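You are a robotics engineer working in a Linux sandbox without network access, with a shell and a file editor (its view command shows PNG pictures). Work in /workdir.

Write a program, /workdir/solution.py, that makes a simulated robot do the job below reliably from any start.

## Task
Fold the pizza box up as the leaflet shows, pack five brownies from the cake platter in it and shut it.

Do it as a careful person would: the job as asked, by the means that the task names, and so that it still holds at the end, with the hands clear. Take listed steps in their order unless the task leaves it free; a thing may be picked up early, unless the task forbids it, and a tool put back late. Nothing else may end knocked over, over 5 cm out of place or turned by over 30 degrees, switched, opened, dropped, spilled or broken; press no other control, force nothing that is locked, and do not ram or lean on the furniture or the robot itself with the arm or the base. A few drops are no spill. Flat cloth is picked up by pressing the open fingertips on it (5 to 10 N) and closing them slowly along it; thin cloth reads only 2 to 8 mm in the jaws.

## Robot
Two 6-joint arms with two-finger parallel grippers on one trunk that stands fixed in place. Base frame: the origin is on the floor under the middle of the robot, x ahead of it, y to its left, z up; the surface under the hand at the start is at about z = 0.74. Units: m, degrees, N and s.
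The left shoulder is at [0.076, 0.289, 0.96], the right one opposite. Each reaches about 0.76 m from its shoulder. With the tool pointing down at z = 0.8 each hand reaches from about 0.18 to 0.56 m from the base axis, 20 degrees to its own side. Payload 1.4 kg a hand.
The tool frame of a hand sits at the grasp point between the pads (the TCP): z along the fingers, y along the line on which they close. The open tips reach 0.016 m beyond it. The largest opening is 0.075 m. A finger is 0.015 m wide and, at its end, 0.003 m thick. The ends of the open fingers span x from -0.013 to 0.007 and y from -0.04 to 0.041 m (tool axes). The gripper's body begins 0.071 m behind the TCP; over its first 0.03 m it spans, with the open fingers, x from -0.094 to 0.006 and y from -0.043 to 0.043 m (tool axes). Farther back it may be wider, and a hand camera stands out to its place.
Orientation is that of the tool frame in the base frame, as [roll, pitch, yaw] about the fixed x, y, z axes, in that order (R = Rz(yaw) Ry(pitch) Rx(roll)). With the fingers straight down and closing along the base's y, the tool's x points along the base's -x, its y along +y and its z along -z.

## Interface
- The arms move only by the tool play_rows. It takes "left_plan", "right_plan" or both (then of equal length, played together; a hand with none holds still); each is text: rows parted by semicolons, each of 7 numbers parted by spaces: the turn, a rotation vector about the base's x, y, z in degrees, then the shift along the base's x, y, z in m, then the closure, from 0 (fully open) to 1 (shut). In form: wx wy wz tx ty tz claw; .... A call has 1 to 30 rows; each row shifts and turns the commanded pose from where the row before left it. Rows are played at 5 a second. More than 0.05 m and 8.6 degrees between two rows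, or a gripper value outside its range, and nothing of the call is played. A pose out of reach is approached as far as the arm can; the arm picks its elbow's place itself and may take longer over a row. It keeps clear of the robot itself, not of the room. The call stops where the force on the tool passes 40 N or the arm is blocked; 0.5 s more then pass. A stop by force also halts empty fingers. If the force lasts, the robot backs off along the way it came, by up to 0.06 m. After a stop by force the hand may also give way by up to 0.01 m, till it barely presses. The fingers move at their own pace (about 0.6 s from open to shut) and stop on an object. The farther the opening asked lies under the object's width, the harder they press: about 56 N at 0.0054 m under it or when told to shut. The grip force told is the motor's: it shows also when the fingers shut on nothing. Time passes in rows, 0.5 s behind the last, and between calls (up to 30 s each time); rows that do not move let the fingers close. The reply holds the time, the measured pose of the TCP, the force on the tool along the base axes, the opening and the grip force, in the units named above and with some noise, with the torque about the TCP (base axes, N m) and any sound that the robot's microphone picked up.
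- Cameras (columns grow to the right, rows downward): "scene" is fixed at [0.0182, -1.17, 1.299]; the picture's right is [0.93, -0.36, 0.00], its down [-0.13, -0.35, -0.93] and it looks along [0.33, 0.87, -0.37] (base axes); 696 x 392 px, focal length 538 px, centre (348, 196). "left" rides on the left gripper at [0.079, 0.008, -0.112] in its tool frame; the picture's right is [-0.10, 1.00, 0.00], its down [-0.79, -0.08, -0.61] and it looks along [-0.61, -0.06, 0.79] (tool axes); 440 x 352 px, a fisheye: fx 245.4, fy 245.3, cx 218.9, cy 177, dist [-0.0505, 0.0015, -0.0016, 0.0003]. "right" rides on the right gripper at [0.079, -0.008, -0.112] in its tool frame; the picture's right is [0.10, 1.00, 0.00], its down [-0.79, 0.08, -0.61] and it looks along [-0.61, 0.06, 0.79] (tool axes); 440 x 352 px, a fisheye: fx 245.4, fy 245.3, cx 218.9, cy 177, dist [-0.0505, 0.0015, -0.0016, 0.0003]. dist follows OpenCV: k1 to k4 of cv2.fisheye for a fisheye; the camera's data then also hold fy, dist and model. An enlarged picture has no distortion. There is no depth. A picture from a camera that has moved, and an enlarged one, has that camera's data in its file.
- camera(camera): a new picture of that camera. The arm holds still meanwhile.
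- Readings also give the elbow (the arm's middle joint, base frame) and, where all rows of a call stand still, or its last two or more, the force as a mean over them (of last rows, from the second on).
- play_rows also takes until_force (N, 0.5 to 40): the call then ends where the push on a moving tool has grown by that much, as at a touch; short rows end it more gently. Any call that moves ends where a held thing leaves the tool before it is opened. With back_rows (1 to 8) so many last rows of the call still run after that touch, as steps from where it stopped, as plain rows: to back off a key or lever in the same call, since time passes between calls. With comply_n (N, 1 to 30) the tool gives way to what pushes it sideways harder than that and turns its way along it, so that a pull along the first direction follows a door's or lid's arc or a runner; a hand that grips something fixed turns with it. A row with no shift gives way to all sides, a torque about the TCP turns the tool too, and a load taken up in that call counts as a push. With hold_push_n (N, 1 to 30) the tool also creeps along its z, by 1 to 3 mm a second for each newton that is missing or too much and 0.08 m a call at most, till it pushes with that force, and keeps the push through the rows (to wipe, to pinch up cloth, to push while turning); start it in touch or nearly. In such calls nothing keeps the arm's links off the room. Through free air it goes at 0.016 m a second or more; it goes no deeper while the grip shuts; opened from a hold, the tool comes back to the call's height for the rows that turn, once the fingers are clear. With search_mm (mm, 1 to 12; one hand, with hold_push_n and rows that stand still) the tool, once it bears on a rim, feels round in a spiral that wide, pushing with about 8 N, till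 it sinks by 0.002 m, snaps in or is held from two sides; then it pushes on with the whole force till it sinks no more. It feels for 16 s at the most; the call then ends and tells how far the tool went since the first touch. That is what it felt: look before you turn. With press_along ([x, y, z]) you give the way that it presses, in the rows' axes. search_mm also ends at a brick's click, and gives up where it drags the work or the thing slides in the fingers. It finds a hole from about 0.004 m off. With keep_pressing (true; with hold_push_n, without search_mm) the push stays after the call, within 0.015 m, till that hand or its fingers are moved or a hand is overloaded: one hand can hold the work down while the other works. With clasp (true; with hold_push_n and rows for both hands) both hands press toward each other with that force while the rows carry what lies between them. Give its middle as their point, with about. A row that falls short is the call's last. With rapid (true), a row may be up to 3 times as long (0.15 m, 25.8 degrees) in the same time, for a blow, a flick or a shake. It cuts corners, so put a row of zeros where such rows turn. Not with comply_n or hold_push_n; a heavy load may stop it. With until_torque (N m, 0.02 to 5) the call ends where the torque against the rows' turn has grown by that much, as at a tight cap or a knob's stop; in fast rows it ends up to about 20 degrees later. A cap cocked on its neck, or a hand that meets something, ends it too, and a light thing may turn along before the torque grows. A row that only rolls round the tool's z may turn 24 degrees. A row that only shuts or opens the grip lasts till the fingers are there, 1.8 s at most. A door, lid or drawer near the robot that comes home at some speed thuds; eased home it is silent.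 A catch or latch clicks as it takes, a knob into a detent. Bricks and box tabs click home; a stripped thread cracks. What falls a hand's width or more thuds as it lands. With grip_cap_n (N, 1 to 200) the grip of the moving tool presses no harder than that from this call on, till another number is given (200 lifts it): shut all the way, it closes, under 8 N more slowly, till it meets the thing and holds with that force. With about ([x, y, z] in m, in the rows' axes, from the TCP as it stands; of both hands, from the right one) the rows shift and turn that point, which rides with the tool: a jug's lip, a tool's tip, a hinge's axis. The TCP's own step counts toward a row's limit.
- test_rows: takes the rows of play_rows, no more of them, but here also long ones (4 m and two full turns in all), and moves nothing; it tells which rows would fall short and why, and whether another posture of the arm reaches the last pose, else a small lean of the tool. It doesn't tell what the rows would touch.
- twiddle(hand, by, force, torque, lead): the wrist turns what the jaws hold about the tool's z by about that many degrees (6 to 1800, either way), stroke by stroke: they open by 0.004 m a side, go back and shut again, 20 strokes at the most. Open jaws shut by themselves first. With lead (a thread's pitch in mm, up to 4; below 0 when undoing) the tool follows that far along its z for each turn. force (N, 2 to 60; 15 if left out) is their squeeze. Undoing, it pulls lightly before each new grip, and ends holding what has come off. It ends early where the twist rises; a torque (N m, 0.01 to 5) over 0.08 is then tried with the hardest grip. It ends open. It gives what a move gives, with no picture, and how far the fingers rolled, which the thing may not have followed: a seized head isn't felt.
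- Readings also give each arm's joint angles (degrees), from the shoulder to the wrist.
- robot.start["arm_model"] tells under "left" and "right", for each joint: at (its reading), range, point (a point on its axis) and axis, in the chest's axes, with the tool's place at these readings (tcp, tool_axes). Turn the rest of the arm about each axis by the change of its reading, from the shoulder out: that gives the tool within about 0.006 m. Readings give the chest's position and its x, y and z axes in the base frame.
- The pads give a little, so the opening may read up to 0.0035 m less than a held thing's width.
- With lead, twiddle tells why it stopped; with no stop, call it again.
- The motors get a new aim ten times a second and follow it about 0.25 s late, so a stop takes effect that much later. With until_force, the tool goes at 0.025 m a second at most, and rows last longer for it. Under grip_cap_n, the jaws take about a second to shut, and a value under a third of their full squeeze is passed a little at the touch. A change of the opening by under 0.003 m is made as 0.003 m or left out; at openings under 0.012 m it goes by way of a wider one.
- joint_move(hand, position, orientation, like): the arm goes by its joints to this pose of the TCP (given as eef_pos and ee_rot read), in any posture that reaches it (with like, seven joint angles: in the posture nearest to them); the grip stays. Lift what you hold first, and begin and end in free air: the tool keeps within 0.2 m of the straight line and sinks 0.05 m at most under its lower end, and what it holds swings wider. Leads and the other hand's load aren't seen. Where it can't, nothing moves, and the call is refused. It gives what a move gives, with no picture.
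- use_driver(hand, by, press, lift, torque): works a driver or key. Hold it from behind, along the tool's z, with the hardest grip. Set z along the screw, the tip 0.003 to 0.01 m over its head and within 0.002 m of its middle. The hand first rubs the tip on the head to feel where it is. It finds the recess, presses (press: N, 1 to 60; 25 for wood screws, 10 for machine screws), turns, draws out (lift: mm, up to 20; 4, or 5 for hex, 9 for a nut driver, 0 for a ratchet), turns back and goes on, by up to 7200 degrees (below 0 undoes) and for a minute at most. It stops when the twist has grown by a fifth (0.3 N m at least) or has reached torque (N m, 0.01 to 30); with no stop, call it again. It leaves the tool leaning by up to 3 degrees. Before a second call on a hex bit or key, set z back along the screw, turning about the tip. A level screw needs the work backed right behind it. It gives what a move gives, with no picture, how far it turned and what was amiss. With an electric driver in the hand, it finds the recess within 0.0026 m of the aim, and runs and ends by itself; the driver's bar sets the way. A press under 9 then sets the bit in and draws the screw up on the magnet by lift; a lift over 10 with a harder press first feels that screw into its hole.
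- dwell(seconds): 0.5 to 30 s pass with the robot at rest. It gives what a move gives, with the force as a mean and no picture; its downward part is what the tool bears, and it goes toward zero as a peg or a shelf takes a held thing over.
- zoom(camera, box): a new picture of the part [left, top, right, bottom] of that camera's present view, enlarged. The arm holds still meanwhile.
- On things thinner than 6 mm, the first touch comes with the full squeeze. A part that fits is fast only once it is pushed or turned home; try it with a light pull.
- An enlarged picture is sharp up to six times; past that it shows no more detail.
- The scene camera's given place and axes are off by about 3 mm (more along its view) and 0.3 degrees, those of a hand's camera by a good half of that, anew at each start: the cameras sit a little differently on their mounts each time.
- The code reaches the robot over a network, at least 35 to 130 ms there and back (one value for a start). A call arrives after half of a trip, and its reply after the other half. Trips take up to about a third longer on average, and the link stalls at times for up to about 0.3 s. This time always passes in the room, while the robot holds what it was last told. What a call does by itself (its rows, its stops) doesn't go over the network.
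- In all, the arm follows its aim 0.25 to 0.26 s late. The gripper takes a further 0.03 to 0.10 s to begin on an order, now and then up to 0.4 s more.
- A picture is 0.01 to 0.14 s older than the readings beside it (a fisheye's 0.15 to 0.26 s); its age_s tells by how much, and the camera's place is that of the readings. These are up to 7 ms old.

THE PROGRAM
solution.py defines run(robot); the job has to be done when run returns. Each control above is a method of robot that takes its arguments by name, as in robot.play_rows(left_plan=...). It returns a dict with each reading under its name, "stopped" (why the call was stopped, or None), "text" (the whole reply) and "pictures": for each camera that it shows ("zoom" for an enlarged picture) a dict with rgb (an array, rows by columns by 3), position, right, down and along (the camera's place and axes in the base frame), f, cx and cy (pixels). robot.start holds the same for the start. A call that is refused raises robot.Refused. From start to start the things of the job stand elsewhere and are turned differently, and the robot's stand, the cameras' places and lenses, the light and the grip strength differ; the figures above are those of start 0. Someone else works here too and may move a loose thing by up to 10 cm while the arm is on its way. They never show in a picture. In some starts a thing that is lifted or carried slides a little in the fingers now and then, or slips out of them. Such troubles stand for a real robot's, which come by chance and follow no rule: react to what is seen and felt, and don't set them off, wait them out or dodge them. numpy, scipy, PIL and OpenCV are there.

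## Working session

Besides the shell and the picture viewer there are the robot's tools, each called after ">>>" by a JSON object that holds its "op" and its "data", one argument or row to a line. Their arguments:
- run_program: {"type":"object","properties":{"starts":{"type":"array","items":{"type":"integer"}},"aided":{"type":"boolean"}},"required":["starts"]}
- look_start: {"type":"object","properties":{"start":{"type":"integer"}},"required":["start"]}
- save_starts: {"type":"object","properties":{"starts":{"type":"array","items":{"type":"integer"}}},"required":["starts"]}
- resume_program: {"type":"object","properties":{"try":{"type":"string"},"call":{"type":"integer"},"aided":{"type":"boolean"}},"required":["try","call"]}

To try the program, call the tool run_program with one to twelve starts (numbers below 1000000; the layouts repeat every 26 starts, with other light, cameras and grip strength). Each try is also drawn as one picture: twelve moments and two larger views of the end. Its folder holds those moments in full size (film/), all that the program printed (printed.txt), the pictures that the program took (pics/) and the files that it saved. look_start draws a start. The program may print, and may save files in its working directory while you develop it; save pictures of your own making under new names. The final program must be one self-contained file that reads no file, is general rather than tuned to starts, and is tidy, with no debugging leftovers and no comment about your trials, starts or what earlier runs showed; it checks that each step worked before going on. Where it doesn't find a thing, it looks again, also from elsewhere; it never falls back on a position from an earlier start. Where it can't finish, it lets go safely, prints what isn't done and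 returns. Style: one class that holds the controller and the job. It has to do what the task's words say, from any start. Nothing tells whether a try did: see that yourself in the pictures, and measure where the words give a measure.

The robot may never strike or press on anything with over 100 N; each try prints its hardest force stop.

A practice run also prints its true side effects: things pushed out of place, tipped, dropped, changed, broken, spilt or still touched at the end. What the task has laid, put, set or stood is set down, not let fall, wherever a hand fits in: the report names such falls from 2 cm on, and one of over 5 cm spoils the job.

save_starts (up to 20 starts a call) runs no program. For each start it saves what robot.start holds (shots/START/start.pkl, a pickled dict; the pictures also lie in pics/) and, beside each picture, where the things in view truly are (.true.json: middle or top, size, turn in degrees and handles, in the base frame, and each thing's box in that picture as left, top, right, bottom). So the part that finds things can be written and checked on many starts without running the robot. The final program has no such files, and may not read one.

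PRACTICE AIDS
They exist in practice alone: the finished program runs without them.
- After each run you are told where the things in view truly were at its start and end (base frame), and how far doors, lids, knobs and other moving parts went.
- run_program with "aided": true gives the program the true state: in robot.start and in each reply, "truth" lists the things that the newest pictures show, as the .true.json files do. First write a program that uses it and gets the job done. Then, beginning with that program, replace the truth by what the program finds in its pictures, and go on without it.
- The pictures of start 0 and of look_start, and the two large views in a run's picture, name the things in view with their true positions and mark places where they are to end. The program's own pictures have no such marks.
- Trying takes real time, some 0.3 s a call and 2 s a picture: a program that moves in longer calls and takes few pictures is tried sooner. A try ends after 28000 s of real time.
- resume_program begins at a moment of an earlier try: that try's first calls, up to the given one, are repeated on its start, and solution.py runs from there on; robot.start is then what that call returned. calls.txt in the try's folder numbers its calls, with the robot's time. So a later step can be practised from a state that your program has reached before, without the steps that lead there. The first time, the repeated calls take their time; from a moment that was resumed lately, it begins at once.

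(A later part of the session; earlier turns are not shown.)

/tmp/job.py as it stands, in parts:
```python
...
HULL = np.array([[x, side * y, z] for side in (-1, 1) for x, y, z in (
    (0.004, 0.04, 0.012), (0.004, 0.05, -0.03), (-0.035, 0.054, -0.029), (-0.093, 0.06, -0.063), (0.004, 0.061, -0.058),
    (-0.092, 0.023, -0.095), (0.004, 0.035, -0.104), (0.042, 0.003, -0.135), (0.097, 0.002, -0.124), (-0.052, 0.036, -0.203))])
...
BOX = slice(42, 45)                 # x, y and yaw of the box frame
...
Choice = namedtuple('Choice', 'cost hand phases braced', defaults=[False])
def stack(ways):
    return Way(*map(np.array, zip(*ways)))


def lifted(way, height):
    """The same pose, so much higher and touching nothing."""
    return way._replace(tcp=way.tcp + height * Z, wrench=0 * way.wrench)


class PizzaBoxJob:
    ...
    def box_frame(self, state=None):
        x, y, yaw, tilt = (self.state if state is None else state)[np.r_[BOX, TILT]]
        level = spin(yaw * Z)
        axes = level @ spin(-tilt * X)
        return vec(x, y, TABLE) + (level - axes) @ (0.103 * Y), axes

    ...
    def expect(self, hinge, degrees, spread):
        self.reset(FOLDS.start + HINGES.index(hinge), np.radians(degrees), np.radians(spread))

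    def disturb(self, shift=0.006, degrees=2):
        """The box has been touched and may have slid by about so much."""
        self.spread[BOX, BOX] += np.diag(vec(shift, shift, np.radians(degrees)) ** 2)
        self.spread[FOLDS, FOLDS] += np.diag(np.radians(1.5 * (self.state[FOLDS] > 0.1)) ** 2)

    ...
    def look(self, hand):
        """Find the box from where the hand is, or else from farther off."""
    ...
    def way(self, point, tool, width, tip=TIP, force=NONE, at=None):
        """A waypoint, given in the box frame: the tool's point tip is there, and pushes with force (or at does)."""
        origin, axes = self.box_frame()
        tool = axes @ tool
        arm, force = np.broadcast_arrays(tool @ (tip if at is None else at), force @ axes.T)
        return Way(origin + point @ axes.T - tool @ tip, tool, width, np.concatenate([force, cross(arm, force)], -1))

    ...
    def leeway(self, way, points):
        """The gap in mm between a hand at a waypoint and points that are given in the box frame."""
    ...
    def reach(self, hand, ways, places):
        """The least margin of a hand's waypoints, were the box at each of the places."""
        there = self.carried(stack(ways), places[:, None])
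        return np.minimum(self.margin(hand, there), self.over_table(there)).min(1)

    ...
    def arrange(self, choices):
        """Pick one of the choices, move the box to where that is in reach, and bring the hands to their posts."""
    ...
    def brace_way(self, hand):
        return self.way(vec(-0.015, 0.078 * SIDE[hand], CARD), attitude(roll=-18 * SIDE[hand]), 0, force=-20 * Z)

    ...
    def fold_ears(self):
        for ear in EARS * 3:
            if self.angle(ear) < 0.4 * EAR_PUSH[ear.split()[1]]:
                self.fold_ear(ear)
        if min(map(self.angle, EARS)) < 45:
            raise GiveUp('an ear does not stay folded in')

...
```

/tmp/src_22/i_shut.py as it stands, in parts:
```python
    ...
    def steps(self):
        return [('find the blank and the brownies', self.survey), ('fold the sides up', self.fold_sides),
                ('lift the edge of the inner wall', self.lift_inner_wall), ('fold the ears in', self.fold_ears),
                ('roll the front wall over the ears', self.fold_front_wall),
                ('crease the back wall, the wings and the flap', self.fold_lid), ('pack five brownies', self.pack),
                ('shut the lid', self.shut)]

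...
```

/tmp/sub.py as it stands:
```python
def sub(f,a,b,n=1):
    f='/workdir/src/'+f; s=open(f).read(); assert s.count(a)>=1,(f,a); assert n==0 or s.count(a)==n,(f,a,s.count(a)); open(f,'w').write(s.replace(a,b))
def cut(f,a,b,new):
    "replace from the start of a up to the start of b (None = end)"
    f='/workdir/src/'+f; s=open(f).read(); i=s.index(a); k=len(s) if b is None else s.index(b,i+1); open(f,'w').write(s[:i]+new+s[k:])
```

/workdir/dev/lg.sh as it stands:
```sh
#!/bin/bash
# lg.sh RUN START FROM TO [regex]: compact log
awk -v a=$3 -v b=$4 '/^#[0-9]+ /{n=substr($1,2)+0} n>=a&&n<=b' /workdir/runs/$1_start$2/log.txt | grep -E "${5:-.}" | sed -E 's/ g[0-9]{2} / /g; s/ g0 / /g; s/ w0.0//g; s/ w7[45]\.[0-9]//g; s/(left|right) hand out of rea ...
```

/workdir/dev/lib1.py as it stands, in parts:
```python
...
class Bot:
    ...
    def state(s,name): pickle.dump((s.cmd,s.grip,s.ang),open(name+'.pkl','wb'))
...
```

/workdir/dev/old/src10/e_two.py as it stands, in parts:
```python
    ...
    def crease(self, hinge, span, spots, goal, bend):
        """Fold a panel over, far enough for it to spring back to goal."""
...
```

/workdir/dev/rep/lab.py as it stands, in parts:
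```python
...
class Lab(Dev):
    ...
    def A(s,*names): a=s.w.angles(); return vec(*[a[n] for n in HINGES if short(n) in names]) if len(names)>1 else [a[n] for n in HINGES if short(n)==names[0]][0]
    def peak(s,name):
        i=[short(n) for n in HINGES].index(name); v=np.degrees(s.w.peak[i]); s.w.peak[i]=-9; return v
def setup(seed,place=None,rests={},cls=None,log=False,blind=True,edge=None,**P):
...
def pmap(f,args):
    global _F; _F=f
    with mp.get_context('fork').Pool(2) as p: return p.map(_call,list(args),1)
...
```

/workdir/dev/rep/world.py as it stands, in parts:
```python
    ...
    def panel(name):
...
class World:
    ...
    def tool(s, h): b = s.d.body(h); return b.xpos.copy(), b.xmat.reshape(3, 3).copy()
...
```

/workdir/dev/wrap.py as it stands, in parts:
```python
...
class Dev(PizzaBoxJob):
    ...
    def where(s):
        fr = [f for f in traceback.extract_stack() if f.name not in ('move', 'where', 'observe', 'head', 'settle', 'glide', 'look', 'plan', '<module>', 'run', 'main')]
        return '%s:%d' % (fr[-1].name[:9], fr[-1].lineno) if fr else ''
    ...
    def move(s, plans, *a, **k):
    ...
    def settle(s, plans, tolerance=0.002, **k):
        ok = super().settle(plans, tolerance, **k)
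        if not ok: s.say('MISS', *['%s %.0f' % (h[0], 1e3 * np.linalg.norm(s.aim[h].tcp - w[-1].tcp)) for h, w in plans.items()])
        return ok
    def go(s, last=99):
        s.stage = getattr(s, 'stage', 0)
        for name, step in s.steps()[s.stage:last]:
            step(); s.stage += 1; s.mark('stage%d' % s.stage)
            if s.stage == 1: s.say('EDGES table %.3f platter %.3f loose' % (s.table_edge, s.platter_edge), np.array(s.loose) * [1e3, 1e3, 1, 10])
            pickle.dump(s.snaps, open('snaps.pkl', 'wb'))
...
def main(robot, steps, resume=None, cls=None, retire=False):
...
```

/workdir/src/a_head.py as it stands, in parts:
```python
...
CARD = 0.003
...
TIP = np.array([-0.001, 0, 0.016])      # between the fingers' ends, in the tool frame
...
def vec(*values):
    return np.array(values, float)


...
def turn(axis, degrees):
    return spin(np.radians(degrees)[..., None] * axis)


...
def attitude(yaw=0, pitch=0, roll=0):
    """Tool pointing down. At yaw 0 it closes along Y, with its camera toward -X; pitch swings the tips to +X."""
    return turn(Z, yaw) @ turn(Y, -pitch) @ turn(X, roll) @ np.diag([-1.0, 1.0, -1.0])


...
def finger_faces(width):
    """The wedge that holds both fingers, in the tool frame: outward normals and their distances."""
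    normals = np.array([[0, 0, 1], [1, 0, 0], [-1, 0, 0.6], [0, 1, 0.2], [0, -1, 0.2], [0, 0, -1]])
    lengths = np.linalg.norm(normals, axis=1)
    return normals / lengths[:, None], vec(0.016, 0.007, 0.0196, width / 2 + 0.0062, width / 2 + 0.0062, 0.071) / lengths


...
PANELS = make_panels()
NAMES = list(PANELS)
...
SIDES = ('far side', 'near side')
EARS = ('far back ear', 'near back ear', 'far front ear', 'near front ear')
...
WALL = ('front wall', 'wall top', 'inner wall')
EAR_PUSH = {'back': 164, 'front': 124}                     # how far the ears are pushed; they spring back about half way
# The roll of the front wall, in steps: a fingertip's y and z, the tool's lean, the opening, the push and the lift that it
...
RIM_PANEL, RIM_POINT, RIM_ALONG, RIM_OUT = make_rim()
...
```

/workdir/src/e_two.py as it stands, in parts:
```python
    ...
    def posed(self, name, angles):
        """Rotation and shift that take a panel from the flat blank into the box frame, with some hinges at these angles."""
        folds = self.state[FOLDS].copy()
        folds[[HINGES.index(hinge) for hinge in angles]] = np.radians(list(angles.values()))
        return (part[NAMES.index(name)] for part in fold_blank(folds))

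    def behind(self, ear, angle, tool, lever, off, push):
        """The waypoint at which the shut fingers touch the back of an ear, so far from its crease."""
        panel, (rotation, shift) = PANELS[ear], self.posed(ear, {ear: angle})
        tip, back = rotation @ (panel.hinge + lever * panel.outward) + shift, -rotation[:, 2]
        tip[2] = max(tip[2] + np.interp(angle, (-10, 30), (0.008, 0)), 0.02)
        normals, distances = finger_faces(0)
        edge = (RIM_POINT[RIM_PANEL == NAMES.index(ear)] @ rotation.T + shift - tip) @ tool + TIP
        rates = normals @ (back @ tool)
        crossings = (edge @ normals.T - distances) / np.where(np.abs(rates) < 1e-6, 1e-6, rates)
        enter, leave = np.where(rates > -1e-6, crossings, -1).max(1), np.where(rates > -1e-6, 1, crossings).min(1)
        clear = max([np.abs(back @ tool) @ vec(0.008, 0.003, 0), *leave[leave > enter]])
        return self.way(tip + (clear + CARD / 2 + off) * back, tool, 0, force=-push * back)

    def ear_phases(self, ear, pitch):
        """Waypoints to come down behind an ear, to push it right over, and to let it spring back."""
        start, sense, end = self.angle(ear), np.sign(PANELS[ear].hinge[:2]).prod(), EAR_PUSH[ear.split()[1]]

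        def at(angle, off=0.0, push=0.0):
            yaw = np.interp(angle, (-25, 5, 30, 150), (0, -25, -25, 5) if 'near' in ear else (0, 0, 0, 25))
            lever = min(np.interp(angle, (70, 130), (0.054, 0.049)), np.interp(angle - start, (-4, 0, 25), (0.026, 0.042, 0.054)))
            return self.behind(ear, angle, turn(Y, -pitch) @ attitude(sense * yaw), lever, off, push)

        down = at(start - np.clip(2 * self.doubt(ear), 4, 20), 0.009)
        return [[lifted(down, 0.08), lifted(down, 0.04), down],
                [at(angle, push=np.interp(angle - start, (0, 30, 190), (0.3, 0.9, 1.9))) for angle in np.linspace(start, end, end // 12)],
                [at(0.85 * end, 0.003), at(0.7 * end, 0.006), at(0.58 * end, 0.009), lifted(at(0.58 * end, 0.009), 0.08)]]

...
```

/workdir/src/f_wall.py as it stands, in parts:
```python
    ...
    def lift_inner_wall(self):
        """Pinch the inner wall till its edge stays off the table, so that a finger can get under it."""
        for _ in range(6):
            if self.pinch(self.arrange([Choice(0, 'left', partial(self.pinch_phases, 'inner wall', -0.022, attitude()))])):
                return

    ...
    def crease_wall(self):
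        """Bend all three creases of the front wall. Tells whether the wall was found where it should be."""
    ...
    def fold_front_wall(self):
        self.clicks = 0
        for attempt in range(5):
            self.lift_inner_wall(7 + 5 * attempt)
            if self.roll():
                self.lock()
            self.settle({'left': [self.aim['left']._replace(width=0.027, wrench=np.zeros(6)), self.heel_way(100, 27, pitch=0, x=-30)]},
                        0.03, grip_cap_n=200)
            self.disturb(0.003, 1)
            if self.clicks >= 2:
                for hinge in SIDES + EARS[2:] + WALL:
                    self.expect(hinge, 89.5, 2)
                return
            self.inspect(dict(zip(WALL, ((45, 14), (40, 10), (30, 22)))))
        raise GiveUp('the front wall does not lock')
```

```bash
cd /workdir; W=170 dev/lg.sh 070 2 0 400 | tail -32; cat /tmp/s23.py; sed -n 1,200p dev/rep/lab.py | head -90
```

```text
#95 steps |l 114,58,95 F0,0,-0 stopped in row 3 (left hand): the arm was blocked; the commanded pose is now the measured one
#96 steps |l 135,48,129 F0,-0,1 
MISS l 25
#97 steps SEE l FAIL 0.59 80 anew est 378,4,-1.2 fS~75(76)±2 fFE~-7(-6)±1 fBE~-4(-6)±2 nS~75(76)±1 nBE~-5(-1)±4
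#98 overhead nS=76 |l -105,97,199 F-1,1,-1 stopped in row 8 (left hand): the arm was blocked; the commanded pose is now the measured one
#99 steps SEE l FAIL 0.00 0 anew est 378,4,-1.2 fS~75(76)±2 fFE~-7(-6)±1 fBE~-4(-6)±2 nS~75(76)±1 nBE~-5(-1)±4
#100 overhead |l -88,246,210 F-1,0,-0 
#101 steps SEE l FAIL 0.45 53 anew est 378,4,-1.2 fS~75(76)±2 fFE~-7(-6)±1 fBE~-4(-6)±2 nS~75(76)±1 nBE~-5(-1)±4
#102 overhead |l -78,-5,184 F-2,1,-1 
#103 steps SEE l ok 0.88 230 est 378,3,-1.0 fS~76(76)±1 fFE~-7(-6)±1 fBE~-3(-6)±2 nS~74(76)±1 nBE~-6(-1)±2
#104 brace |r -10,-92,90 w11.2 F-1,0,0 OOR other 0.017
#105 brace |r -16,-75,25 F0,0,1 
#106 brace |r -16,-78,6 F-1,-0,24 
#107 brace SEE l ok 0.84 208 est 378,2,-1.0 fS~76(76)±1 fFE~-7(-6)±1 fBE~-3(-6)±2 nS~74(76)±1 nBE~-6(-1)±2
#108 steps |l 114,53,63 w10.9 F-1,-0,1 OOR 4 0.007
#109 steps |l 123,55,24 F0,-0,-1 
#110 steps |l 152,41,66 F-0,0,1 
MISS l 38
#111 steps B364,3,0.0 fFE=-31 fS=148 fBE=-31 |l 93,54,40 F6,3,9 
#112 steps fFE=-33 fBE=-33 |l 67,66,23 F5,4,11 
#113 steps fFE=-71 fS=159 fBE=-65 |l 63,66,16 F8,3,18 
#114 steps fFE=-73 |l 64,66,17 F7,4,26 
#115 steps |l 61,67,13 F3,4,30 
#116 steps fFE=-40 fBE=-36 fS=94 |l 110,58,100 F2,-0,1 
#117 steps SEE l FAIL 0.11 11 anew est 378,2,-1.0 fS~76(94)±1 fFE~-7(-40)±1 fBE~-3(-36)±2 nS~74(76)±1 nBE~-6(-1)±2
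#118 let_go |r -20,-78,104 F-0,-0,-0 
#119 park |r -72,-453,223 F-0,-1,-1 
#120 overhead |l 100,57,109 w12.9 F-3,1,-2 OOR 4 0.011
#121 overhead |l -114,106,186 F-1,1,-1 stopped in row 9 (left hand): the arm was blocked; the commanded pose is now the measured one
#122 overhead |l -99,95,203 F-1,0,-0 
#123 steps SEE l ok 0.56 168 est 385,-3,-0.8 fS~77(94)±2 fFE~-7(-40)±1 fBE~-3(-36)±2 nS~76(76)±1 nBE~-5(-1)±2
MARK end #123 nS=76 fS=94 fFE=-40 fBE=-36
exec(open('/tmp/s22.py').read().split("def top_way")[0])
def crease(j):
    j.stroke(HOOK,still=0); j.stroke(DUCK,.025,0); j.stroke(RAISE); j.stroke(AROUND,.025,0); a,s,b,w=j.top_phases()
    j.move({'left':a},.02); j.move({'left':s},.012,3,grip_cap_n=200); j.move({'left':b},.012,2); t=note(j,'',0); j.move({'left':w},.02); j.stroke(BEHIND,.025,0); return t
def ready(seed):
    r=np.random.default_rng(seed); u=r.uniform; E=u(61,71); S=u(69,78); FW=u(36,42); WT,IW=u(34,48),u(22,45) if seed%4 else u(2,20)
    if seed%4==1: FW=u(45,56); E=FW+25+u(0,3); WT,IW=u(42,56),u(32,65)
    j=setup(seed,(.37+u(-.025,.015),u(-.03,.03),u(-4,4)),dict(fS=S+u(-2,2)+1,nS=S+u(-2,2)+1,fFE=E+u(-3,3),nFE=E+u(-3,3),fBE=88,nBE=88,FW=FW,WT=WT,IW=IW),edge=.58,
            mu_card=u(.55,.9),mu_pad=u(.95,1.25),fw=u(.85,1.1),moment=u(1.1,1.4),band=u(.06,.13),soft=u(.27,.38),side=u(1.15,1.7),ear=u(1.05,1.5),**vary(seed))
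    j.w.M[HINGES.index('wall top')]*=u(.85,1.25)
    j.jump('right',lifted(j.brace_way('right'),.02)); j.jump('left',j.wall_way(175,80,45,45)); j.brace('right'); j.stroke(BEHIND[2:]); j.clicks=0; j.p0=j.w.place(); return j
full=lambda s:(tuple(s)+(0,0,-1)[len(s)-4:])
def cycle(j,first,loop,T=None,most=3):
    worst=0
    def do(t,steps,step=.012):
        j.stroke(steps,step); n=note(j,'',0)
        if T is not None: T.append('%s%d,%d,%d E%d z%d'%(t,*n[:3],n[3:5].max(),n[8]))
        return n
    n=do('O',first,.008)
    for k in range(2*most):
        if n[8]<40: break
        if k%2: n=do('P',loop[5:6],.008)
        else: j.stroke(loop[:2]); j.stroke(loop[2:3]); n=do('F',loop[3:5])
        worst=max(worst,n[3:5].max())
    g=n[0]>75 and n[8]<40 and n[3:5].max()<100 and n[1]+n[2]>110
    return g,k,worst,n
LOOP=np.array([full(s) for s in HOLD+EASE+FOLD+PRESS],float)
# stage experiments in the replica, with an oracle in place of the pictures
import sys,os,time,io; os.environ['OMP_NUM_THREADS']=os.environ['OPENBLAS_NUM_THREADS']='1'
sys.path[:0]=['/workdir/dev/rep','/tmp']
import world, job, multiprocessing as mp
from job import *
cv2.setNumThreads(1); os.makedirs('/tmp/rep/x',exist_ok=True); os.chdir('/tmp/rep/x')
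class Lab(Dev):
    NOISE=1.0; ANGLE=2.0
    def keep(s): pass
    def learn_fingertips(s,*a): pass
    def snap(s,hand): s.reading={**s.reading,**s.robot.camera(camera=hand)}; return s.reading['pictures'][hand]
    def observe(s,hand,picture):
        if not s.w.blind: return super().observe(hand,picture)
        w,r=s.w,s.rng; o,R=w.box(); p=w.place(); tilt=np.arcsin(-R[2,1]); s.reset(TILT,tilt if s.state[TILT] else 0,0.01*(s.state[TILT]>0))
        o=o+R@(0.103*Y)-turn(Z,p[2])@(0.103*Y)
        s.reset(BOX,vec(*o[:2],np.radians(p[2]))+(s.bias+r.normal(size=3)*.6)*vec(.0012,.0012,.006)*s.NOISE,[.001,.001,.005])
        for h,a in w.angles().items():
            if s.doubt(h)>1 or abs(a-s.angle(h))>5: s.expect(h,a+r.normal()*s.ANGLE*(abs(a)>3),2)
        s.sighted.add(hand); s.say(s.head(),'SEE'); return True
    def jump(s,hand,way):
        q=s.motor_angles(hand,way)[0]; s.w.put_hand(hand,*forward(s.root[hand],q)[:2],way.width); s.w.advance(.1); s.reading=s.w.reply(); s.rebase(hand,way.width,True)
    def shot(s,text=''):
        if s.views is None: return
        im=np.concatenate([s.w.view(**v) for v in s.views],0); a=s.w.angles()
        for k,t in enumerate(('%.1f %s'%(s.w.t,text),' '.join('%s%.0f'%(n,s.A(n)) for n in s.show))): cv2.putText(im,t,(2,11+12*k),0,.38,(255,255,0),1)
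        s.frames.append(im)
    def film(s,every,views,show):
        s.views,s.show=views,show; s.next=0
        def hook(w):
            if every and w.t>=s.next: s.next=w.t+every; s.shot()
        s.w.hook=hook
    def save(s,cols=5,name='/tmp/a.png',pick=slice(None)):
        F=s.frames[pick]; F=F+[0*F[0]]*(-len(F)%cols); cv2.imwrite(name,np.concatenate([np.concatenate(F[i:i+cols],1) for i in range(0,len(F),cols)],0)[...,::-1])
    def A(s,*names): a=s.w.angles(); return vec(*[a[n] for n in HINGES if short(n) in names]) if len(names)>1 else [a[n] for n in HINGES if short(n)==names[0]][0]
    def peak(s,name):
        i=[short(n) for n in HINGES].index(name); v=np.degrees(s.w.peak[i]); s.w.peak[i]=-9; return v
def setup(seed,place=None,rests={},cls=None,log=False,blind=True,edge=None,**P):
    w=world.World(seed,blind=blind,**P); rests={[n for n in HINGES if short(n)==k][0]:v for k,v in rests.items()}
    if edge is not None:
        dx=edge-(w.m.geom('platter').pos[0]-.035)
        for g in ('table','platter'): w.m.geom(g).pos[0]+=dx
        for i in range(5): w.d.qpos[w.m.jnt_qposadr[w.m.body('b%d'%i).jntadr[0]]]+=dx
        w.m.bvh_aabb[w.m.body_bvhadr[0]:][:w.m.body_bvhnum[0],3]+=abs(dx)
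    j=(cls or Lab)(w); j.w=w; j.rng=r=np.random.default_rng(seed+77); j.bias=r.normal(size=3); j.frames=[]; j.views=None
    j.out=sys.stdout if log is True else open(log or '/dev/null','w')
    for h in HANDS:
        j.reset(ARM[h],w.err[h]+np.r_[np.zeros(12),r.normal(size=3)*.001*j.NOISE,np.zeros(6)],ARM_SPREAD*.1); j.jump(h,Way(vec(.3,.45*SIDE[h],.98),attitude(),OPEN,np.zeros(6)))
    if place is not None or rests: w.set_box(w.place() if place is None else vec(*place),rests); w.advance(.6)
    j.platter_edge=w.m.geom('platter').pos[0]-.036; j.table_edge=j.platter_edge-.35
    j.loose=[vec(*w.d.body('b%d'%i).xpos[:2],0,.9) for i in range(5)]
    b=w.blind; w.blind=True; j.observe('left',None); j.observe('right',None); w.blind=b; w.peak[:]=0; j.reading=w.reply(); return j
def _call(a):
    try: return _F(*a) if isinstance(a,tuple) else _F(a)
    except GiveUp as e: return 'GIVEUP %s'%e
def pmap(f,args):
    global _F; _F=f
    with mp.get_context('fork').Pool(2) as p: return p.map(_call,list(args),1)
def tips(j,h):
    p,R=j.w.tool(h); o,B=j.w.box(); w=j.w.d.qpos[j.w.fq[h]]
    return [((p+R@vec(-.001,k*(w[i]+.001),.016)-o)@B*1e3) for i,k in enumerate((1,-1))]
def con(j,least=.5,skip=('table',)):
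    nm=lambda n:short(n) if n in HINGES else n.replace('left','L').replace('right','R')
    return ' '.join('%s/%s:%.0f'%(nm(a),nm(b),v) for (a,b),v in j.w.contacts(least).items() if not(('table' in (a,b) or 'platter' in (a,b)) and not(a[:4] in('left','righ') or b[:4] in('left','righ'))))
def sweep(f,ranges,n,seed0=0,fmt='%5.2f',bins=4):
    """f(seed, params) -> score(s). Prints the mean score in each quarter of each parameter's range."""
    r=np.random.default_rng(seed0+5); K=[{k:(v[r.integers(len(v))] if isinstance(v,list) else r.uniform(*v)) for k,v in ranges.items()} for _ in range(n)]
    t=time.time(); R=pmap(f,[(seed0+i,k) for i,k in enumerate(K)]); ok=[i for i,x in enumerate(R) if not isinstance(x,str)]; S=np.array([R[i] for i in ok],float).reshape(len(ok),-1); K=[K[i] for i in ok]
    print('n',len(ok),'of',n,'mean',*[fmt%v for v in S.mean(0)],'%.0fs'%(time.time()-t)); pickle.dump((K,S,ok),open('/tmp/sweep.pkl','wb'))
    for k,v in ranges.items():
        b=np.array([v.index(x[k]) if isinstance(v,list) else int((x[k]-v[0])/(v[1]-v[0])*bins) for x in K]); m=len(v) if isinstance(v,list) else bins
        print('%-8s %-18s'%(k,str(v).replace(' ','')),' | '.join(' '.join(fmt%S[b==i,c].mean() for i in range(m) if (b==i).any()) for c in range(S.shape[1])),flush=True)
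    return K,S
def vary(seed):
    r=np.random.default_rng(seed+999); return dict(imp=r.choice([.995,.998,.999]),impratio=r.choice([3,10,30]),density=r.uniform(.5,.85))
def marg(cond=lambda k,s,i:True,fmt='%5.2f',bins=4):
    K,S,ok=pickle.load(open('/tmp/sweep.pkl','rb')); I=[n for n in range(len(K)) if cond(K[n],S[n],ok[n])]; K=[K[n] for n in I]; S=S[I]; print('n',len(I),'mean',*[fmt%v for v in S.mean(0)])
    for k in K[0]:
        v=[x[k] for x in K]; u=sorted(set(v),key=str if isinstance(v[0],str) else None); b=np.array([u.index(x) for x in v]) if len(u)<8 else np.argsort(np.argsort(v))*bins//len(v)
        print('%-8s %-18s'%(k,str(u).replace(' ','') if len(u)<8 else '%.3g..%.3g'%(u[0],u[-1])),' | '.join(' '.join(fmt%S[b==i,c].mean() for i in range(b.max()+1)) for c in range(S.shape[1])))
def section(j,text='',y0=30,y1=200,z1=125,k=1.15):
    """Side view (Y-Z) of the wall, the front ears and the left fingers."""
    w=j.w; o,B=w.box(); im=np.full((int(z1*k)+6,int((y1-y0)*k),3),255,np.uint8); px=lambda P:np.round(np.c_[(P[:,1]*1e3-y0)*k,(z1-P[:,2]*1e3)*k]*8).astype(np.int32)
    def geom(g,c,fill):
        m,d=w.m,w.d; t=m.geom_type[g]
        v=m.mesh_vert[m.mesh_vertadr[m.geom_dataid[g]]:][:m.mesh_vertnum[m.geom_dataid[g]]] if t==7 else m.geom_size[g]*np.array(list(product((-1,1),repeat=3)))
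        H=cv2.convexHull(px((v@d.geom_xmat[g].reshape(3,3).T+d.geom_xpos[g]-o)@B))
        cv2.fillPoly(im,[H],c,cv2.LINE_AA,3) if fill else cv2.polylines(im,[H],True,c,1,cv2.LINE_AA,3)
    for name,c,fill in (('floor',(200,170,120),1),('front wall',(200,120,0),1),('wall top',(0,0,0),1),('inner wall',(0,150,0),1),('far front ear',(255,0,0),0),('near front ear',(0,0,255),0),('leftf1',(90,90,90),0),('leftf-1',(90,90,90),0),('rightf1',(190,90,190),0),('rightf-1',(190,90,190),0)):
        for g in np.nonzero(w.m.geom_bodyid==w.m.body(name).id)[0]: geom(g,c,fill)
    a=j.A('FW','WT','IW'); cv2.putText(im,'%.0f %.0f %.0f E%.0f %.0f'%(*a,j.A('fFE'),j.A('nFE')),(2,10),0,.36,(0,0,0),1); cv2.putText(im,'%.1f S%.0f %.0f %s'%(w.t,j.A('fS'),j.A('nS'),text),(2,22),0,.36,(0,0,0),1); im[:,-1]=0; im[-1]=0; j.frames.append(im)
```

```bash
cd /workdir; cp -r src /tmp/src_23; cat > /tmp/p.py <<'EOF'
exec(open('/tmp/sub.py').read())
cut('e_two.py', '    def behind(self, ear,', '    def ear_phases(', '''    def behind(self, hinge, angle, tool, lever, off, push, along=0):
        """The waypoint at which the shut fingers touch the back of a panel, so far from its crease."""
        panel, (rotation, shift) = PANELS[hinge], self.posed(hinge, {hinge: angle})
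        tip, back = rotation @ (panel.hinge + lever * panel.outward + along * Y) + shift, -rotation[:, 2]
        tip[2] = max(tip[2] + np.interp(angle, (-10, 30), (0.008, 0)), 0.02)
        normals, distances = finger_faces(0)
        edge = (RIM_POINT[RIM_PANEL == NAMES.index(hinge)] @ rotation.T + shift - tip) @ tool + TIP
        rates = normals @ (back @ tool)
        crossings = (edge @ normals.T - distances) / np.where(np.abs(rates) < 1e-6, 1e-6, rates)
        enter, leave = np.where(rates > -1e-6, crossings, -1).max(1), np.where(rates > -1e-6, 1, crossings).min(1)
        clear = max([np.abs(back @ tool) @ vec(0.008, 0.003, 0), *leave[leave > enter]])
        return self.way(tip + (clear + CARD / 2 + off) * back, tool, 0, force=-push * back)

    def flatten_phases(self, side, along, tool):
        """Waypoints to come down behind a standing side, to push it nearly flat onto the floor, and to let it rise."""
        at, start = partial(self.behind, side, tool=tool, along=along), self.angle(side)
        down = at(start - 6, lever=0.04, off=0.008, push=0)
        return [[lifted(down, 0.06), lifted(down, 0.03), down],
                [at(angle, lever=0.04, off=0, push=np.interp(angle, (start, 125, 145, SIDE_PUSH[0]), (0.5, 2.5, 6, SIDE_PUSH[1])))
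                 for angle in np.linspace(start, SIDE_PUSH[0], 9)],
                [at(angle, lever=0.046, off=off, push=0) for angle, off in ((135, 0), (110, 0.005), (90, 0.01))]]

    def flatten_side(self, side):
        """A side that was turned over in the jaws still leans outward: push it farther, so that it rests upright."""
        choices = [Choice(0.15 * pitch + 0.03 * abs(yaw), 'right',
                          partial(self.flatten_phases, side, -0.03, turn(X, 10) @ turn(Y, -pitch) @ attitude(yaw)), True)
                   for pitch, yaw in product((0, 12, 24), (0, -25, 25))]
        above, over, back = self.arrange(choices).phases()
        self.settle({'right': above[1:2]}, 0.004)
        self.move({'right': above[2:] + over}, step=0.02, still=3)
        self.settle({'right': back + [lifted(back[-1], 0.05)]}, 0.03)
        self.disturb(0.003, 1)
        self.expect(side, 86, 4.9)
        for ear in EARS:
            if PANELS[ear].parent == side:
                self.expect(ear, -18, 12)
        self.look('right')

    def flatten_sides(self):
        for side in SIDES:
            self.flatten_side(side)

''')
sub('a_head.py', "EAR_PUSH = {", "SIDE_PUSH = 153, 11                                        # how far and how hard the sides are pushed\nEAR_PUSH = {")
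sub('i_shut.py', "('lift the edge of the inner wall', self.lift_inner_wall)", "('stand the sides upright', self.flatten_sides)")
sub('f_wall.py', """            self.lift_inner_wall(7 + 5 * attempt)
""", """            if self.angle('inner wall') < 12:
                self.lift_inner_wall()
            self.crease_wall()
""")
EOF
python3 /tmp/p.py; cat > /tmp/x2.py <<'EOF'
def run(robot): main(robot, lambda j: j.go(4), '068')
EOF
dev/mk.sh /tmp/x2.py; grep -n "def occupied\|def between" -r src dev/wrap.py | head; sed -n 1,60p dev/rep/run.py
```

```text
# run.py STARTS [k=v ...]: run /tmp/job.py in the replica
import sys,os,time,io,contextlib; os.environ['OMP_NUM_THREADS']=os.environ['OPENBLAS_NUM_THREADS']='1'
sys.path[:0]=['/workdir/dev/rep','/tmp']
from world import *
from multiprocessing import Pool
cv2.setNumThreads(1)
def one(n):
    D='/tmp/rep/start%d'%n; os.makedirs(D,exist_ok=True); os.chdir(D); import job; job.START=n
    t=time.time(); w=World(n,**PAR); o=io.StringIO()
    with contextlib.redirect_stdout(o): job.run(w)
    return '%d: %s | real %.0fs hardest %.0f'%(n,o.getvalue().replace('\n',' '),time.time()-t,w.hardest)
PAR={a.split('=')[0]:eval(a.split('=')[1]) for a in sys.argv[2:]}
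if __name__=='__main__':
    with Pool(2,maxtasksperchild=1) as p:
        for r in p.imap(one,eval('[%s]'%sys.argv[1])): print(r,flush=True)
```

```bash
cd /workdir; cat > /tmp/t1.py <<'EOF'
exec(open('/workdir/dev/rep/lab.py').read())
def f(seed):
    r=np.random.default_rng(seed); u=r.uniform
    edge=[.479,.53,.58,.63][seed%4]; S=u(66,77)
    j=setup(seed,(min(.376,edge-.134)+u(-.005,.0),u(-.03,.03),u(-4,4)),dict(fS=S+u(-2,2),nS=S+u(-2,2),fFE=-5,nFE=-5,fBE=-5,nBE=-5),edge=edge,log='/tmp/rep/l%d.txt'%seed)
    j.flatten_sides(); o='%d pk %.0f %.0f rest %s'%(seed,j.peak('fS'),j.peak('nS'),j.A('fS','nS','fFE','nFE','fBE','nBE').round())
    j.fold_ears(); return o+' -> %s t%.0f hard %.0f'%(j.A('fS','nS','fFE','nFE','fBE','nBE').round(),j.w.t,j.w.hardest)
for r in pmap(f,range(8)): print(r)
EOF
time python3 /tmp/t1.py; cut -c1-170 /tmp/rep/l0.txt | head -30
```

```text
0 pk 135 121 rest [72. -6. -6. 77. -5. -5.] -> [71. 64. 86. 71. 70. 92.] t166 hard 29
1 pk 73 134 rest [68. -5. -5. 75. -6. -6.] -> [68. 76. 93. 75. 74. 88.] t71 hard 26
2 pk 134 135 rest [68. -6. -6. 74. -6. -6.] -> [68. 72. 94. 73. 72. 91.] t74 hard 25
3 pk 134 136 rest [68. -6. -6. 74. -6. -6.] -> [68. 72. 92. 74. 69. 94.] t76 hard 31
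4 pk 133 134 rest [74. -5. -5. 78. -6. -6.] -> [74. 67. 86. 71. 65. 96.] t136 hard 28
5 pk 132 134 rest [70. -5. -5. 76. -6. -6.] -> [70. 70. 94. 74. 70. 92.] t76 hard 25
6 pk 133 135 rest [71. -5. -5. 75. -6. -6.] -> [71. 71. 90. 73. 76. 93.] t76 hard 25
7 pk 133 135 rest [70. -5. -5. 76. -6. -6.] -> [70. 72. 92. 75. 73. 97.] t76 hard 25
#0 t0 setup:51 B427,-40,3.0  SEE
#0 t0 setup:51  SEE
PLAN arrange:911 s4 - r far side -0.03 [ 0. 10.  0.] cpu0.1
#1 t3 arrange:916 B341,-28,-3.9 fS=72 fFE=-5 fBE=-5 nS=73 nFE=-5 nBE=-5 |r 131,-28,88 w0.0 g42 F-2,1,2 
#2 t3 arrange:917  SEE
#3 t6 brace:989  |l -19,78,20 w0.0 g42 F-2,0,-0 
#4 t8 brace:990 fS=71 nS=72 |l -14,76,4 w0.0 g42 F-1,-2,21 
#5 t8 brace:996  SEE
#6 t10 flatten_s:1185  |r 135,-30,55 w0.0 g42 F-2,1,1 
#7 t13 flatten_s:1186 fS=135 fFE=-7 fBE=-8 |r 73,-32,32 w0.0 g42 F2,-1,13 
#8 t16 flatten_s:1187 fS=77 fFE=-6 fBE=-6 |r 117,-29,98 w0.0 g42 F0,-1,-0 
#9 t16 flatten_s:1193  SEE
PLAN arrange:911 s-2 - r near side -0.03 [ 0. 10.  0.] cpu0.1
   WHY ledge=2@2 all=-1@2
   WHY ledge=-21@2 all=-24@2
   WHY ledge=-11@2 all=-14@2
#10 t18 arrange:916 fS=74 |r -152,-31,83 w0.0 g42 F-2,-1,0 
#11 t18 arrange:917  SEE
#12 t19 flatten_s:1185  |r -153,-31,48 w0.0 g42 F-0,-1,-1 
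#13 t20 flatten_s:1186 fS=73 |r -152,-29,42 w0.0 g42 F-1,1,1  right hand out of reach, approached as far as the arm can: row 1 (row 1: it would meet the robot; short by 0
#14 t22 flatten_s:1187 B342,-28,-3.8 nS=77 |r -122,-29,98 w0.0 g42 F-1,-1,0 
#15 t22 flatten_s:1193  SEE
PLAN arrange:911 s7 - r far back ear 0 cpu0.0
#16 t25 arrange:916 fS=71 nS=75 |r 134,-122,103 w0.0 g42 F1,-0,-4 
#17 t25 arrange:917  SEE
#18 t26 fold_ear:1220 nS=74 |r 135,-121,67 w0.0 g42 F1,-2,2 
#19 t30 fold_ear:1221 fS=62 fFE=-5 fBE=165 nS=72 |r 90,-58,36 w0.0 g42 F-0,-0,1 
#20 t33 fold_ear:1222 fS=67 fBE=93 |r 57,-115,123 w0.0 g42 F1,-2,-3 
#21 t33 fold_ear:1226  SEE
PLAN arrange:911 s-62 - r near back ear 0 cpu0.0
real	0m31.590s
user	0m59.717s
sys	0m0.192s
```

```bash
cd /workdir; cat > /tmp/t1.py <<'EOF'
exec(open('/workdir/dev/rep/lab.py').read())
for edge in (.479,.58):
  j=setup(1,(min(.376,edge-.134)-.004,0,0),dict(fS=72,nS=72),edge=edge)
  for side in SIDES:
    print(edge,side)
    for pitch in (-12,0,12):
      o=[]
      for yaw in (-60,-45,-25,0,25,45,60):
        ph=j.flatten_phases(side,-.05,turn(X,10)@turn(Y,-pitch)@attitude(yaw)); W=[w for p in ph for w in p]
        b=j.brace_way('left'); P=(b.tcp+HULL@b.tool.T-j.box_frame()[0])@j.box_frame()[1]
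        o.append('%4.0f/%3.0f'%(j.reach('right',W,j.state[None,BOX])[0], j.leeway(stack(W),P).min()))
      print(pitch,*o)
EOF
python3 /tmp/t1.py
```

```text
0.479 far side
-12    1/ 68  -11/ 65  -22/ 55  -32/ 50  -37/ 40  -34/ 23  -30/ 19
0    0/ 69    0/ 64    3/ 54    5/ 51    1/ 38    1/ 23   -1/ 23
12   -5/ 54   -3/ 55   -3/ 56    1/ 53   -3/ 38   -3/ 27   -6/ 29
0.479 near side
-12  -30/ 65  -29/ 59  -20/ 51  -11/ 45  -23/ 27  -22/ 18  -20/ 21
0  -31/ 72  -26/ 62   -8/ 58    4/ 50  -19/ 30  -27/ 27  -30/ 30
12  -40/ 76  -32/ 67  -16/ 66  -10/ 55  -25/ 36  -36/ 38  -39/ 40
0.58 far side
-12  -28/ 68  -40/ 65  -50/ 55  -60/ 50  -65/ 40  -62/ 23  -58/ 19
0   17/ 69    5/ 64   -8/ 54  -17/ 51  -22/ 38  -19/ 23  -15/ 23
12   13/ 54   15/ 55   17/ 56   18/ 53   19/ 38   19/ 27   18/ 29
0.58 near side
-12    1/ 65    2/ 59   11/ 51   20/ 45    8/ 27    9/ 18   11/ 21
0    0/ 72    5/ 62   20/ 58   12/ 50    4/ 30    5/ 27    1/ 30
12   -9/ 76   -0/ 67    1/ 66   -7/ 55  -12/ 36  -11/ 38   -8/ 40
```

```bash
cd /workdir; cat > /tmp/p.py <<'EOF'
exec(open('/tmp/sub.py').read())
sub('e_two.py', "down = at(start - 6, lever=0.04, off=0.008, push=0)", "down = at(start - 5, lever=0.047, off=0.007, push=0)")
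sub('e_two.py', "side, -0.03, turn(X, 10)", "side, -0.04, turn(X, 10)")
EOF
python3 /tmp/p.py; dev/mk.sh /tmp/x2.py
```

```text
(no output)
```

>>> {"op": "resume_program", "data": {
  "try": "068_start2",
  "call": 92,
  "aided": true
}}

```text
start 2: the program ran to its end; ended at 226 s after 45 calls; force stops 0; side effects: bake box is still touched; picture: runs/072_start2/film.png
truly, at the start (base frame, m): pizza box middle [0.351, -0.021, 0.741], turned 173.0 degrees; brownie middle [0.563, -0.164, 0.757], turned -88.0 degrees; pizza box inside top [0.351, -0.023, 0.743], turned 173.0 degrees; brownie middle [0.562, 0.069, 0.757], turned -87.0 degrees; brownie middle [0.562, -0.086, 0.757], turned -91.0 degrees; brownie middle [0.562, -0.241, 0.757], turned -87.0 degrees; brownie middle [0.561, -0.009, 0.757], turned -92.0 degrees; pizza box right front ear middle [0.246, 0.12, 0.741], turned to -0.0 degrees (shut 90.0, open 0.0); pizza box right side middle [0.23, -0.006, 0.741], turned to 0.0 degrees (shut 90.0, open 0.0); pizza box front wall middle [0.367, 0.105, 0.741], turned to -0.0 degrees (shut 90.0, open 0.0); pizza box lid flap middle [0.305, -0.385, 0.741], turned to 0.0 degrees (shut 90.0, open 0.0); pizza box wall top middle [0.371, 0.134, 0.741], turned to -0.0 degrees (shut 90.0, open 0.0); pizza box inner wall middle [0.374, 0.162, 0.741], turned to 0.0 degrees (shut 90.0, open 0.0); pizza box right back ear middle [0.214, -0.132, 0.741], turned to 0.0 degrees (shut 90.0, open 0.0); pizza box back wall middle [0.335, -0.148, 0.741], turned to -0.0 degrees (shut 90.0, open 0.0); pizza box right lid wing middle [0.208, -0.258, 0.741], turned to 0.0 degrees (shut 90.0, open 0.0)
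truly, at the end (base frame, m): pizza box middle [0.364, 0.003, 0.741], turned 179.0 degrees; brownie middle [0.563, -0.164, 0.757], turned -88.0 degrees; pizza box inside top [0.364, 0.001, 0.743], turned 179.0 degrees; brownie middle [0.562, 0.069, 0.757], turned -87.0 degrees; brownie middle [0.562, -0.086, 0.757], turned -91.0 degrees; brownie middle [0.562, -0.241, 0.757], turned -87.0 degrees; brownie middle [0.561, -0.009, 0.757], turned -92.0 degrees; pizza box back wall middle [0.362, -0.124, 0.741], turned to 0.0 degrees (shut 90.0, open 0.0); pizza box right back ear middle [0.29, -0.098, 0.771], turned to 82.7 degrees (shut 90.0, open 0.0); pizza box left back ear middle [0.437, -0.098, 0.773], turned to 85.2 degrees (shut 90.0, open 0.0); pizza box right front ear middle [0.291, 0.114, 0.771], turned to 66.6 degrees (shut 90.0, open 0.0); pizza box right side middle [0.263, 0.005, 0.767], turned to 80.1 degrees (shut 90.0, open 0.0); pizza box front wall middle [0.366, 0.13, 0.742], turned to 0.7 degrees (shut 90.0, open 0.0); pizza box left side middle [0.466, 0.002, 0.766], turned to 76.5 degrees (shut 90.0, open 0.0); pizza box wall top middle [0.366, 0.159, 0.742], turned to 0.2 degrees (shut 90.0, open 0.0); pizza box inner wall middle [0.367, 0.188, 0.743], turned to 0.1 degrees (shut 90.0, open 0.0)
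truly, parts that move: pizza box right front ear turns from 90 (shut) to 0 (open) degrees: -0 at the start, -24.1 to 129.9 on the way, 66.6 at the end; pizza box right side turns from 90 (shut) to 0 (open) degrees: 0 at the start, 0 to 145.4 on the way, 80.1 at the end; pizza box front wall turns from 90 (shut) to 0 (open) degrees: -0 at the start, -0 to 0.9 on the way, 0.7 at the end; pizza box lid flap turns from 90 (shut) to 0 (open) degrees: 0 at the start, 0 to 0.1 on the way, 0.1 at the end; pizza box wall top turns from 90 (shut) to 0 (open) degrees: -0 at the start, -0 to 0.2 on the way, 0.2 at the end; pizza box inner wall turns from 90 (shut) to 0 (open) degrees: 0 at the start, 0 to 0.1 on the way, 0.1 at the end; pizza box right back ear turns from 90 (shut) to 0 (open) degrees: 0 at the start, -24.1 to 159.4 on the way, 82.7 at the end; pizza box back wall turns from 90 (shut) to 0 (open) degrees: -0 at the start, -0.1 to -0 on the way, 0 at the end
stage3 #108 t176; stage4 #137 t226; MARK end #137 t226 nFE=67 nS=80 nBE=83 fS=76 fFE=68 fBE=85;
```

```bash
cd /workdir; W=175 dev/lg.sh 072 2 0 400 'flatten|SEE|fold_ear|MISS|MARK|stopped|OOR'
```

```text
#94 arrange SEE r ok 0.86 106 est 377,2,-1.2 fS~75(76)±1 fFE~-7(-6)±1 fBE~-4(-6)±1 nS~75(76)±1 nBE~-5(-1)±4
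#97 brace SEE r ok 0.81 79 est 378,-0,-1.2 fS~75(76)±1 fFE~-6(-6)±1 fBE~-4(-6)±1 nS~75(76)±2 nBE~-5(-1)±4
#98 flatten_s |r 132,-39,71 F0,0,0 
#99 flatten_s fS=143 fBE=-18 fFE=-18 |r 72,-41,30 F7,-0,7 
#100 flatten_s fS=80 fBE=-6 fFE=-6 |r 117,-39,96 F0,0,-1 
#101 flatten_s SEE r ok 0.78 89 est 379,-1,-1.4 fS~81(80)±1 fFE~-5(-6)±1 fBE~-5(-6)±1 nS~75(76)±2 nBE~-5(-1)±4
#103 arrange SEE r ok 0.82 82 est 379,-1,-1.3 fS~81(80)±1 fFE~-5(-6)±1 fBE~-5(-6)±1 nS~75(76)±2 nBE~-5(-1)±4
#104 flatten_s |r -137,-39,71 F-1,0,-1 
#105 flatten_s |r -138,-39,67 F-0,0,0 
#106 flatten_s nS=145 nFE=-24 nBE=-24 |r -67,-38,30 F-6,-1,11 
#107 flatten_s nFE=-8 nS=81 nBE=-8 |r -120,-37,100 F1,1,-0 
#108 flatten_s SEE r ok 0.88 172 est 377,-2,-0.6 fS~81(80)±2 fFE~-5(-6)±1 fBE~-5(-6)±1 nS~87(81)±3 nFE~-9(-8)±1 nBE~-10(-8)±1
MARK stage3 #108 nFE=-8 nS=81 nBE=-8 fS=80 fFE=-6 fBE=-6
#110 arrange SEE r ok 0.89 124 est 377,-2,-0.8 fS~80(80)±1 fFE~-5(-6)±1 fBE~-5(-6)±1 nS~87(81)±3 nFE~-9(-8)±1 nBE~-10(-8)±1
#111 fold_ear |r 132,-118,74 F0,1,0 
#112 fold_ear fBE=163 fS=70 |r 87,-52,38 F-2,-2,-0 
#113 fold_ear fBE=85 |r 48,-109,118 F1,0,-0 
#114 fold_ear SEE r ok 0.97 147 est 379,-3,-1.2 fS~72(70)±2 fFE~-5(-6)±1 fBE~89(85)±1 nS~87(81)±3 nFE~-9(-8)±1 nBE~-10(-8)±1
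#116 arrange SEE r ok 0.89 214 est 377,-3,-0.8 fS~71(70)±1 fFE~-5(-6)±1 fBE~89(85)±1 nS~88(81)±3 nFE~-9(-8)±1 nBE~-10(-8)±1
#117 fold_ear |r -135,-116,77 F-0,0,0 
#118 fold_ear B364,3,-1.0 nBE=159 nS=73 |r -85,-56,34 F1,0,1 
#119 fold_ear nBE=83 |r -47,-114,111 F1,1,-0 
#120 fold_ear SEE r ok 0.95 178 est 377,-3,-1.6 fS~73(70)±2 fFE~-5(-6)±1 fBE~89(85)±2 nS~90(73)±4 nFE~-9(-8)±1 nBE~86(83)±3
#124 arrange SEE l ok 0.87 77 est 378,-3,-1.5 fS~70(70)±1 fFE~-5(-6)±1 fBE~89(85)±2 nS~90(73)±5 nFE~-9(-8)±1 nBE~86(83)±4
#127 brace SEE l ok 0.88 78 est 379,-2,-1.4 fS~70(70)±1 fFE~-5(-6)±1 fBE~90(85)±3 nS~90(73)±5 nFE~-9(-8)±1 nBE~86(83)±4
#128 fold_ear |l 138,120,62 F-0,0,-0 
#129 fold_ear fFE=132 fS=77 |l 68,73,42 F-2,2,0 
#130 fold_ear fFE=68 |l 61,135,118 F0,-0,-1 
#131 fold_ear SEE l ok 0.87 93 est 377,-1,-1.3 fS~77(76)±1 fFE~71(68)±1 fBE~90(85)±3 nS~97(73)±8 nFE~-9(-8)±1 nBE~86(83)±4
#133 arrange SEE l ok 0.69 59 est 377,0,-1.6 fS~77(76)±1 fFE~71(68)±1 fBE~91(85)±3 nS~73(73)±2 nFE~-9(-8)±1 nBE~86(83)±4
#134 fold_ear |l -150,115,60 F-0,0,1 
#135 fold_ear nFE=130 nS=80 |l -67,75,38 F-1,1,-0 
#136 fold_ear nFE=67 |l -62,136,116 F-0,0,-1 
#137 fold_ear SEE l ok 0.82 184 est 375,1,-2.0 fS~77(76)±1 fFE~71(68)±2 fBE~93(85)±3 nS~81(80)±1 nFE~69(67)±3 nBE~86(83)±4
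MARK stage4 #137 nFE=67 nS=80 nBE=83 fS=76 fFE=68 fBE=85
MARK end #137 nFE=67 nS=80 nBE=83 fS=76 fFE=68 fBE=85
```

```bash
cd /workdir; cat > /tmp/p.py <<'EOF'
exec(open('/tmp/sub.py').read())
sub('a_head.py', "SIDE_PUSH = 153, 11 ", "SIDE_PUSH = 158, 18 ")
sub('e_two.py', "(start, 125, 145, SIDE_PUSH[0]), (0.5, 2.5, 6, SIDE_PUSH[1])", "(start, 125, 143, SIDE_PUSH[0]), (0.5, 3, 10, SIDE_PUSH[1])")
sub('e_two.py', "at(angle, lever=0.04, off=0, push=np", "at(angle, lever=0.042, off=0, push=np")
EOF
python3 /tmp/p.py; dev/mk.sh /tmp/x2.py
```

```text
(no output)
```

>>> {"op": "resume_program", "data": {
  "try": "068_start2",
  "call": 92,
  "aided": true
}}

```text
start 2: the program ran to its end; ended at 228 s after 46 calls; force stops 0; side effects: bake box is still touched; picture: runs/073_start2/film.png
truly, at the start (base frame, m): pizza box middle [0.351, -0.021, 0.741], turned 173.0 degrees; brownie middle [0.563, -0.164, 0.757], turned -88.0 degrees; pizza box inside top [0.351, -0.023, 0.743], turned 173.0 degrees; brownie middle [0.562, 0.069, 0.757], turned -87.0 degrees; brownie middle [0.562, -0.086, 0.757], turned -91.0 degrees; brownie middle [0.562, -0.241, 0.757], turned -87.0 degrees; brownie middle [0.561, -0.009, 0.757], turned -92.0 degrees; pizza box right front ear middle [0.246, 0.12, 0.741], turned to -0.0 degrees (shut 90.0, open 0.0); pizza box right side middle [0.23, -0.006, 0.741], turned to 0.0 degrees (shut 90.0, open 0.0); pizza box front wall middle [0.367, 0.105, 0.741], turned to -0.0 degrees (shut 90.0, open 0.0); pizza box lid flap middle [0.305, -0.385, 0.741], turned to 0.0 degrees (shut 90.0, open 0.0); pizza box wall top middle [0.371, 0.134, 0.741], turned to -0.0 degrees (shut 90.0, open 0.0); pizza box inner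 wall middle [0.374, 0.162, 0.741], turned to 0.0 degrees (shut 90.0, open 0.0); pizza box right back ear middle [0.214, -0.132, 0.741], turned to 0.0 degrees (shut 90.0, open 0.0); pizza box back wall middle [0.335, -0.148, 0.741], turned to -0.0 degrees (shut 90.0, open 0.0); pizza box right lid wing middle [0.208, -0.258, 0.741], turned to 0.0 degrees (shut 90.0, open 0.0)
truly, at the end (base frame, m): pizza box middle [0.365, 0.003, 0.741], turned 180.0 degrees; brownie middle [0.563, -0.164, 0.757], turned -88.0 degrees; pizza box inside top [0.365, 0.001, 0.743], turned 180.0 degrees; brownie middle [0.562, 0.069, 0.757], turned -87.0 degrees; brownie middle [0.562, -0.086, 0.757], turned -91.0 degrees; brownie middle [0.562, -0.241, 0.757], turned -87.0 degrees; brownie middle [0.561, -0.009, 0.757], turned -92.0 degrees; pizza box back wall middle [0.365, -0.125, 0.741], turned to 0.0 degrees (shut 90.0, open 0.0); pizza box right back ear middle [0.295, -0.096, 0.769], turned to 88.4 degrees (shut 90.0, open 0.0); pizza box left back ear middle [0.44, -0.098, 0.773], turned to 85.5 degrees (shut 90.0, open 0.0); pizza box right front ear middle [0.294, 0.112, 0.769], turned to 67.7 degrees (shut 90.0, open 0.0); pizza box right side middle [0.266, 0.003, 0.767], turned to 85.4 degrees (shut 90.0, open 0.0); pizza box front wall middle [0.365, 0.13, 0.742], turned to 0.5 degrees (shut 90.0, open 0.0); pizza box wall top middle [0.365, 0.159, 0.742], turned to 0.2 degrees (shut 90.0, open 0.0); pizza box left side middle [0.468, 0.002, 0.766], turned to 76.4 degrees (shut 90.0, open 0.0); pizza box inner wall middle [0.365, 0.187, 0.742], turned to 0.1 degrees (shut 90.0, open 0.0)
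truly, parts that move: pizza box right front ear turns from 90 (shut) to 0 (open) degrees: -0 at the start, -72.7 to 132.6 on the way, 67.7 at the end; pizza box right side turns from 90 (shut) to 0 (open) degrees: 0 at the start, 0 to 160 on the way, 85.4 at the end; pizza box front wall turns from 90 (shut) to 0 (open) degrees: -0 at the start, -0 to 0.9 on the way, 0.5 at the end; pizza box lid flap turns from 90 (shut) to 0 (open) degrees: 0 at the start, 0 to 0.1 on the way, 0.1 at the end; pizza box wall top turns from 90 (shut) to 0 (open) degrees: -0 at the start, -0 to 0.2 on the way, 0.2 at the end; pizza box inner wall turns from 90 (shut) to 0 (open) degrees: 0 at the start, 0 to 0.1 on the way, 0.1 at the end; pizza box right back ear turns from 90 (shut) to 0 (open) degrees: 0 at the start, -72.7 to 170.5 on the way, 88.4 at the end; pizza box back wall turns from 90 (shut) to 0 (open) degrees: -0 at the start, -0.1 to -0 on the way, 0 at the end
stage3 #108 t176; stage4 #138 t228; MARK end #138 t228 nFE=68 nS=85 nBE=88 fS=76 fFE=68 fBE=86;
```

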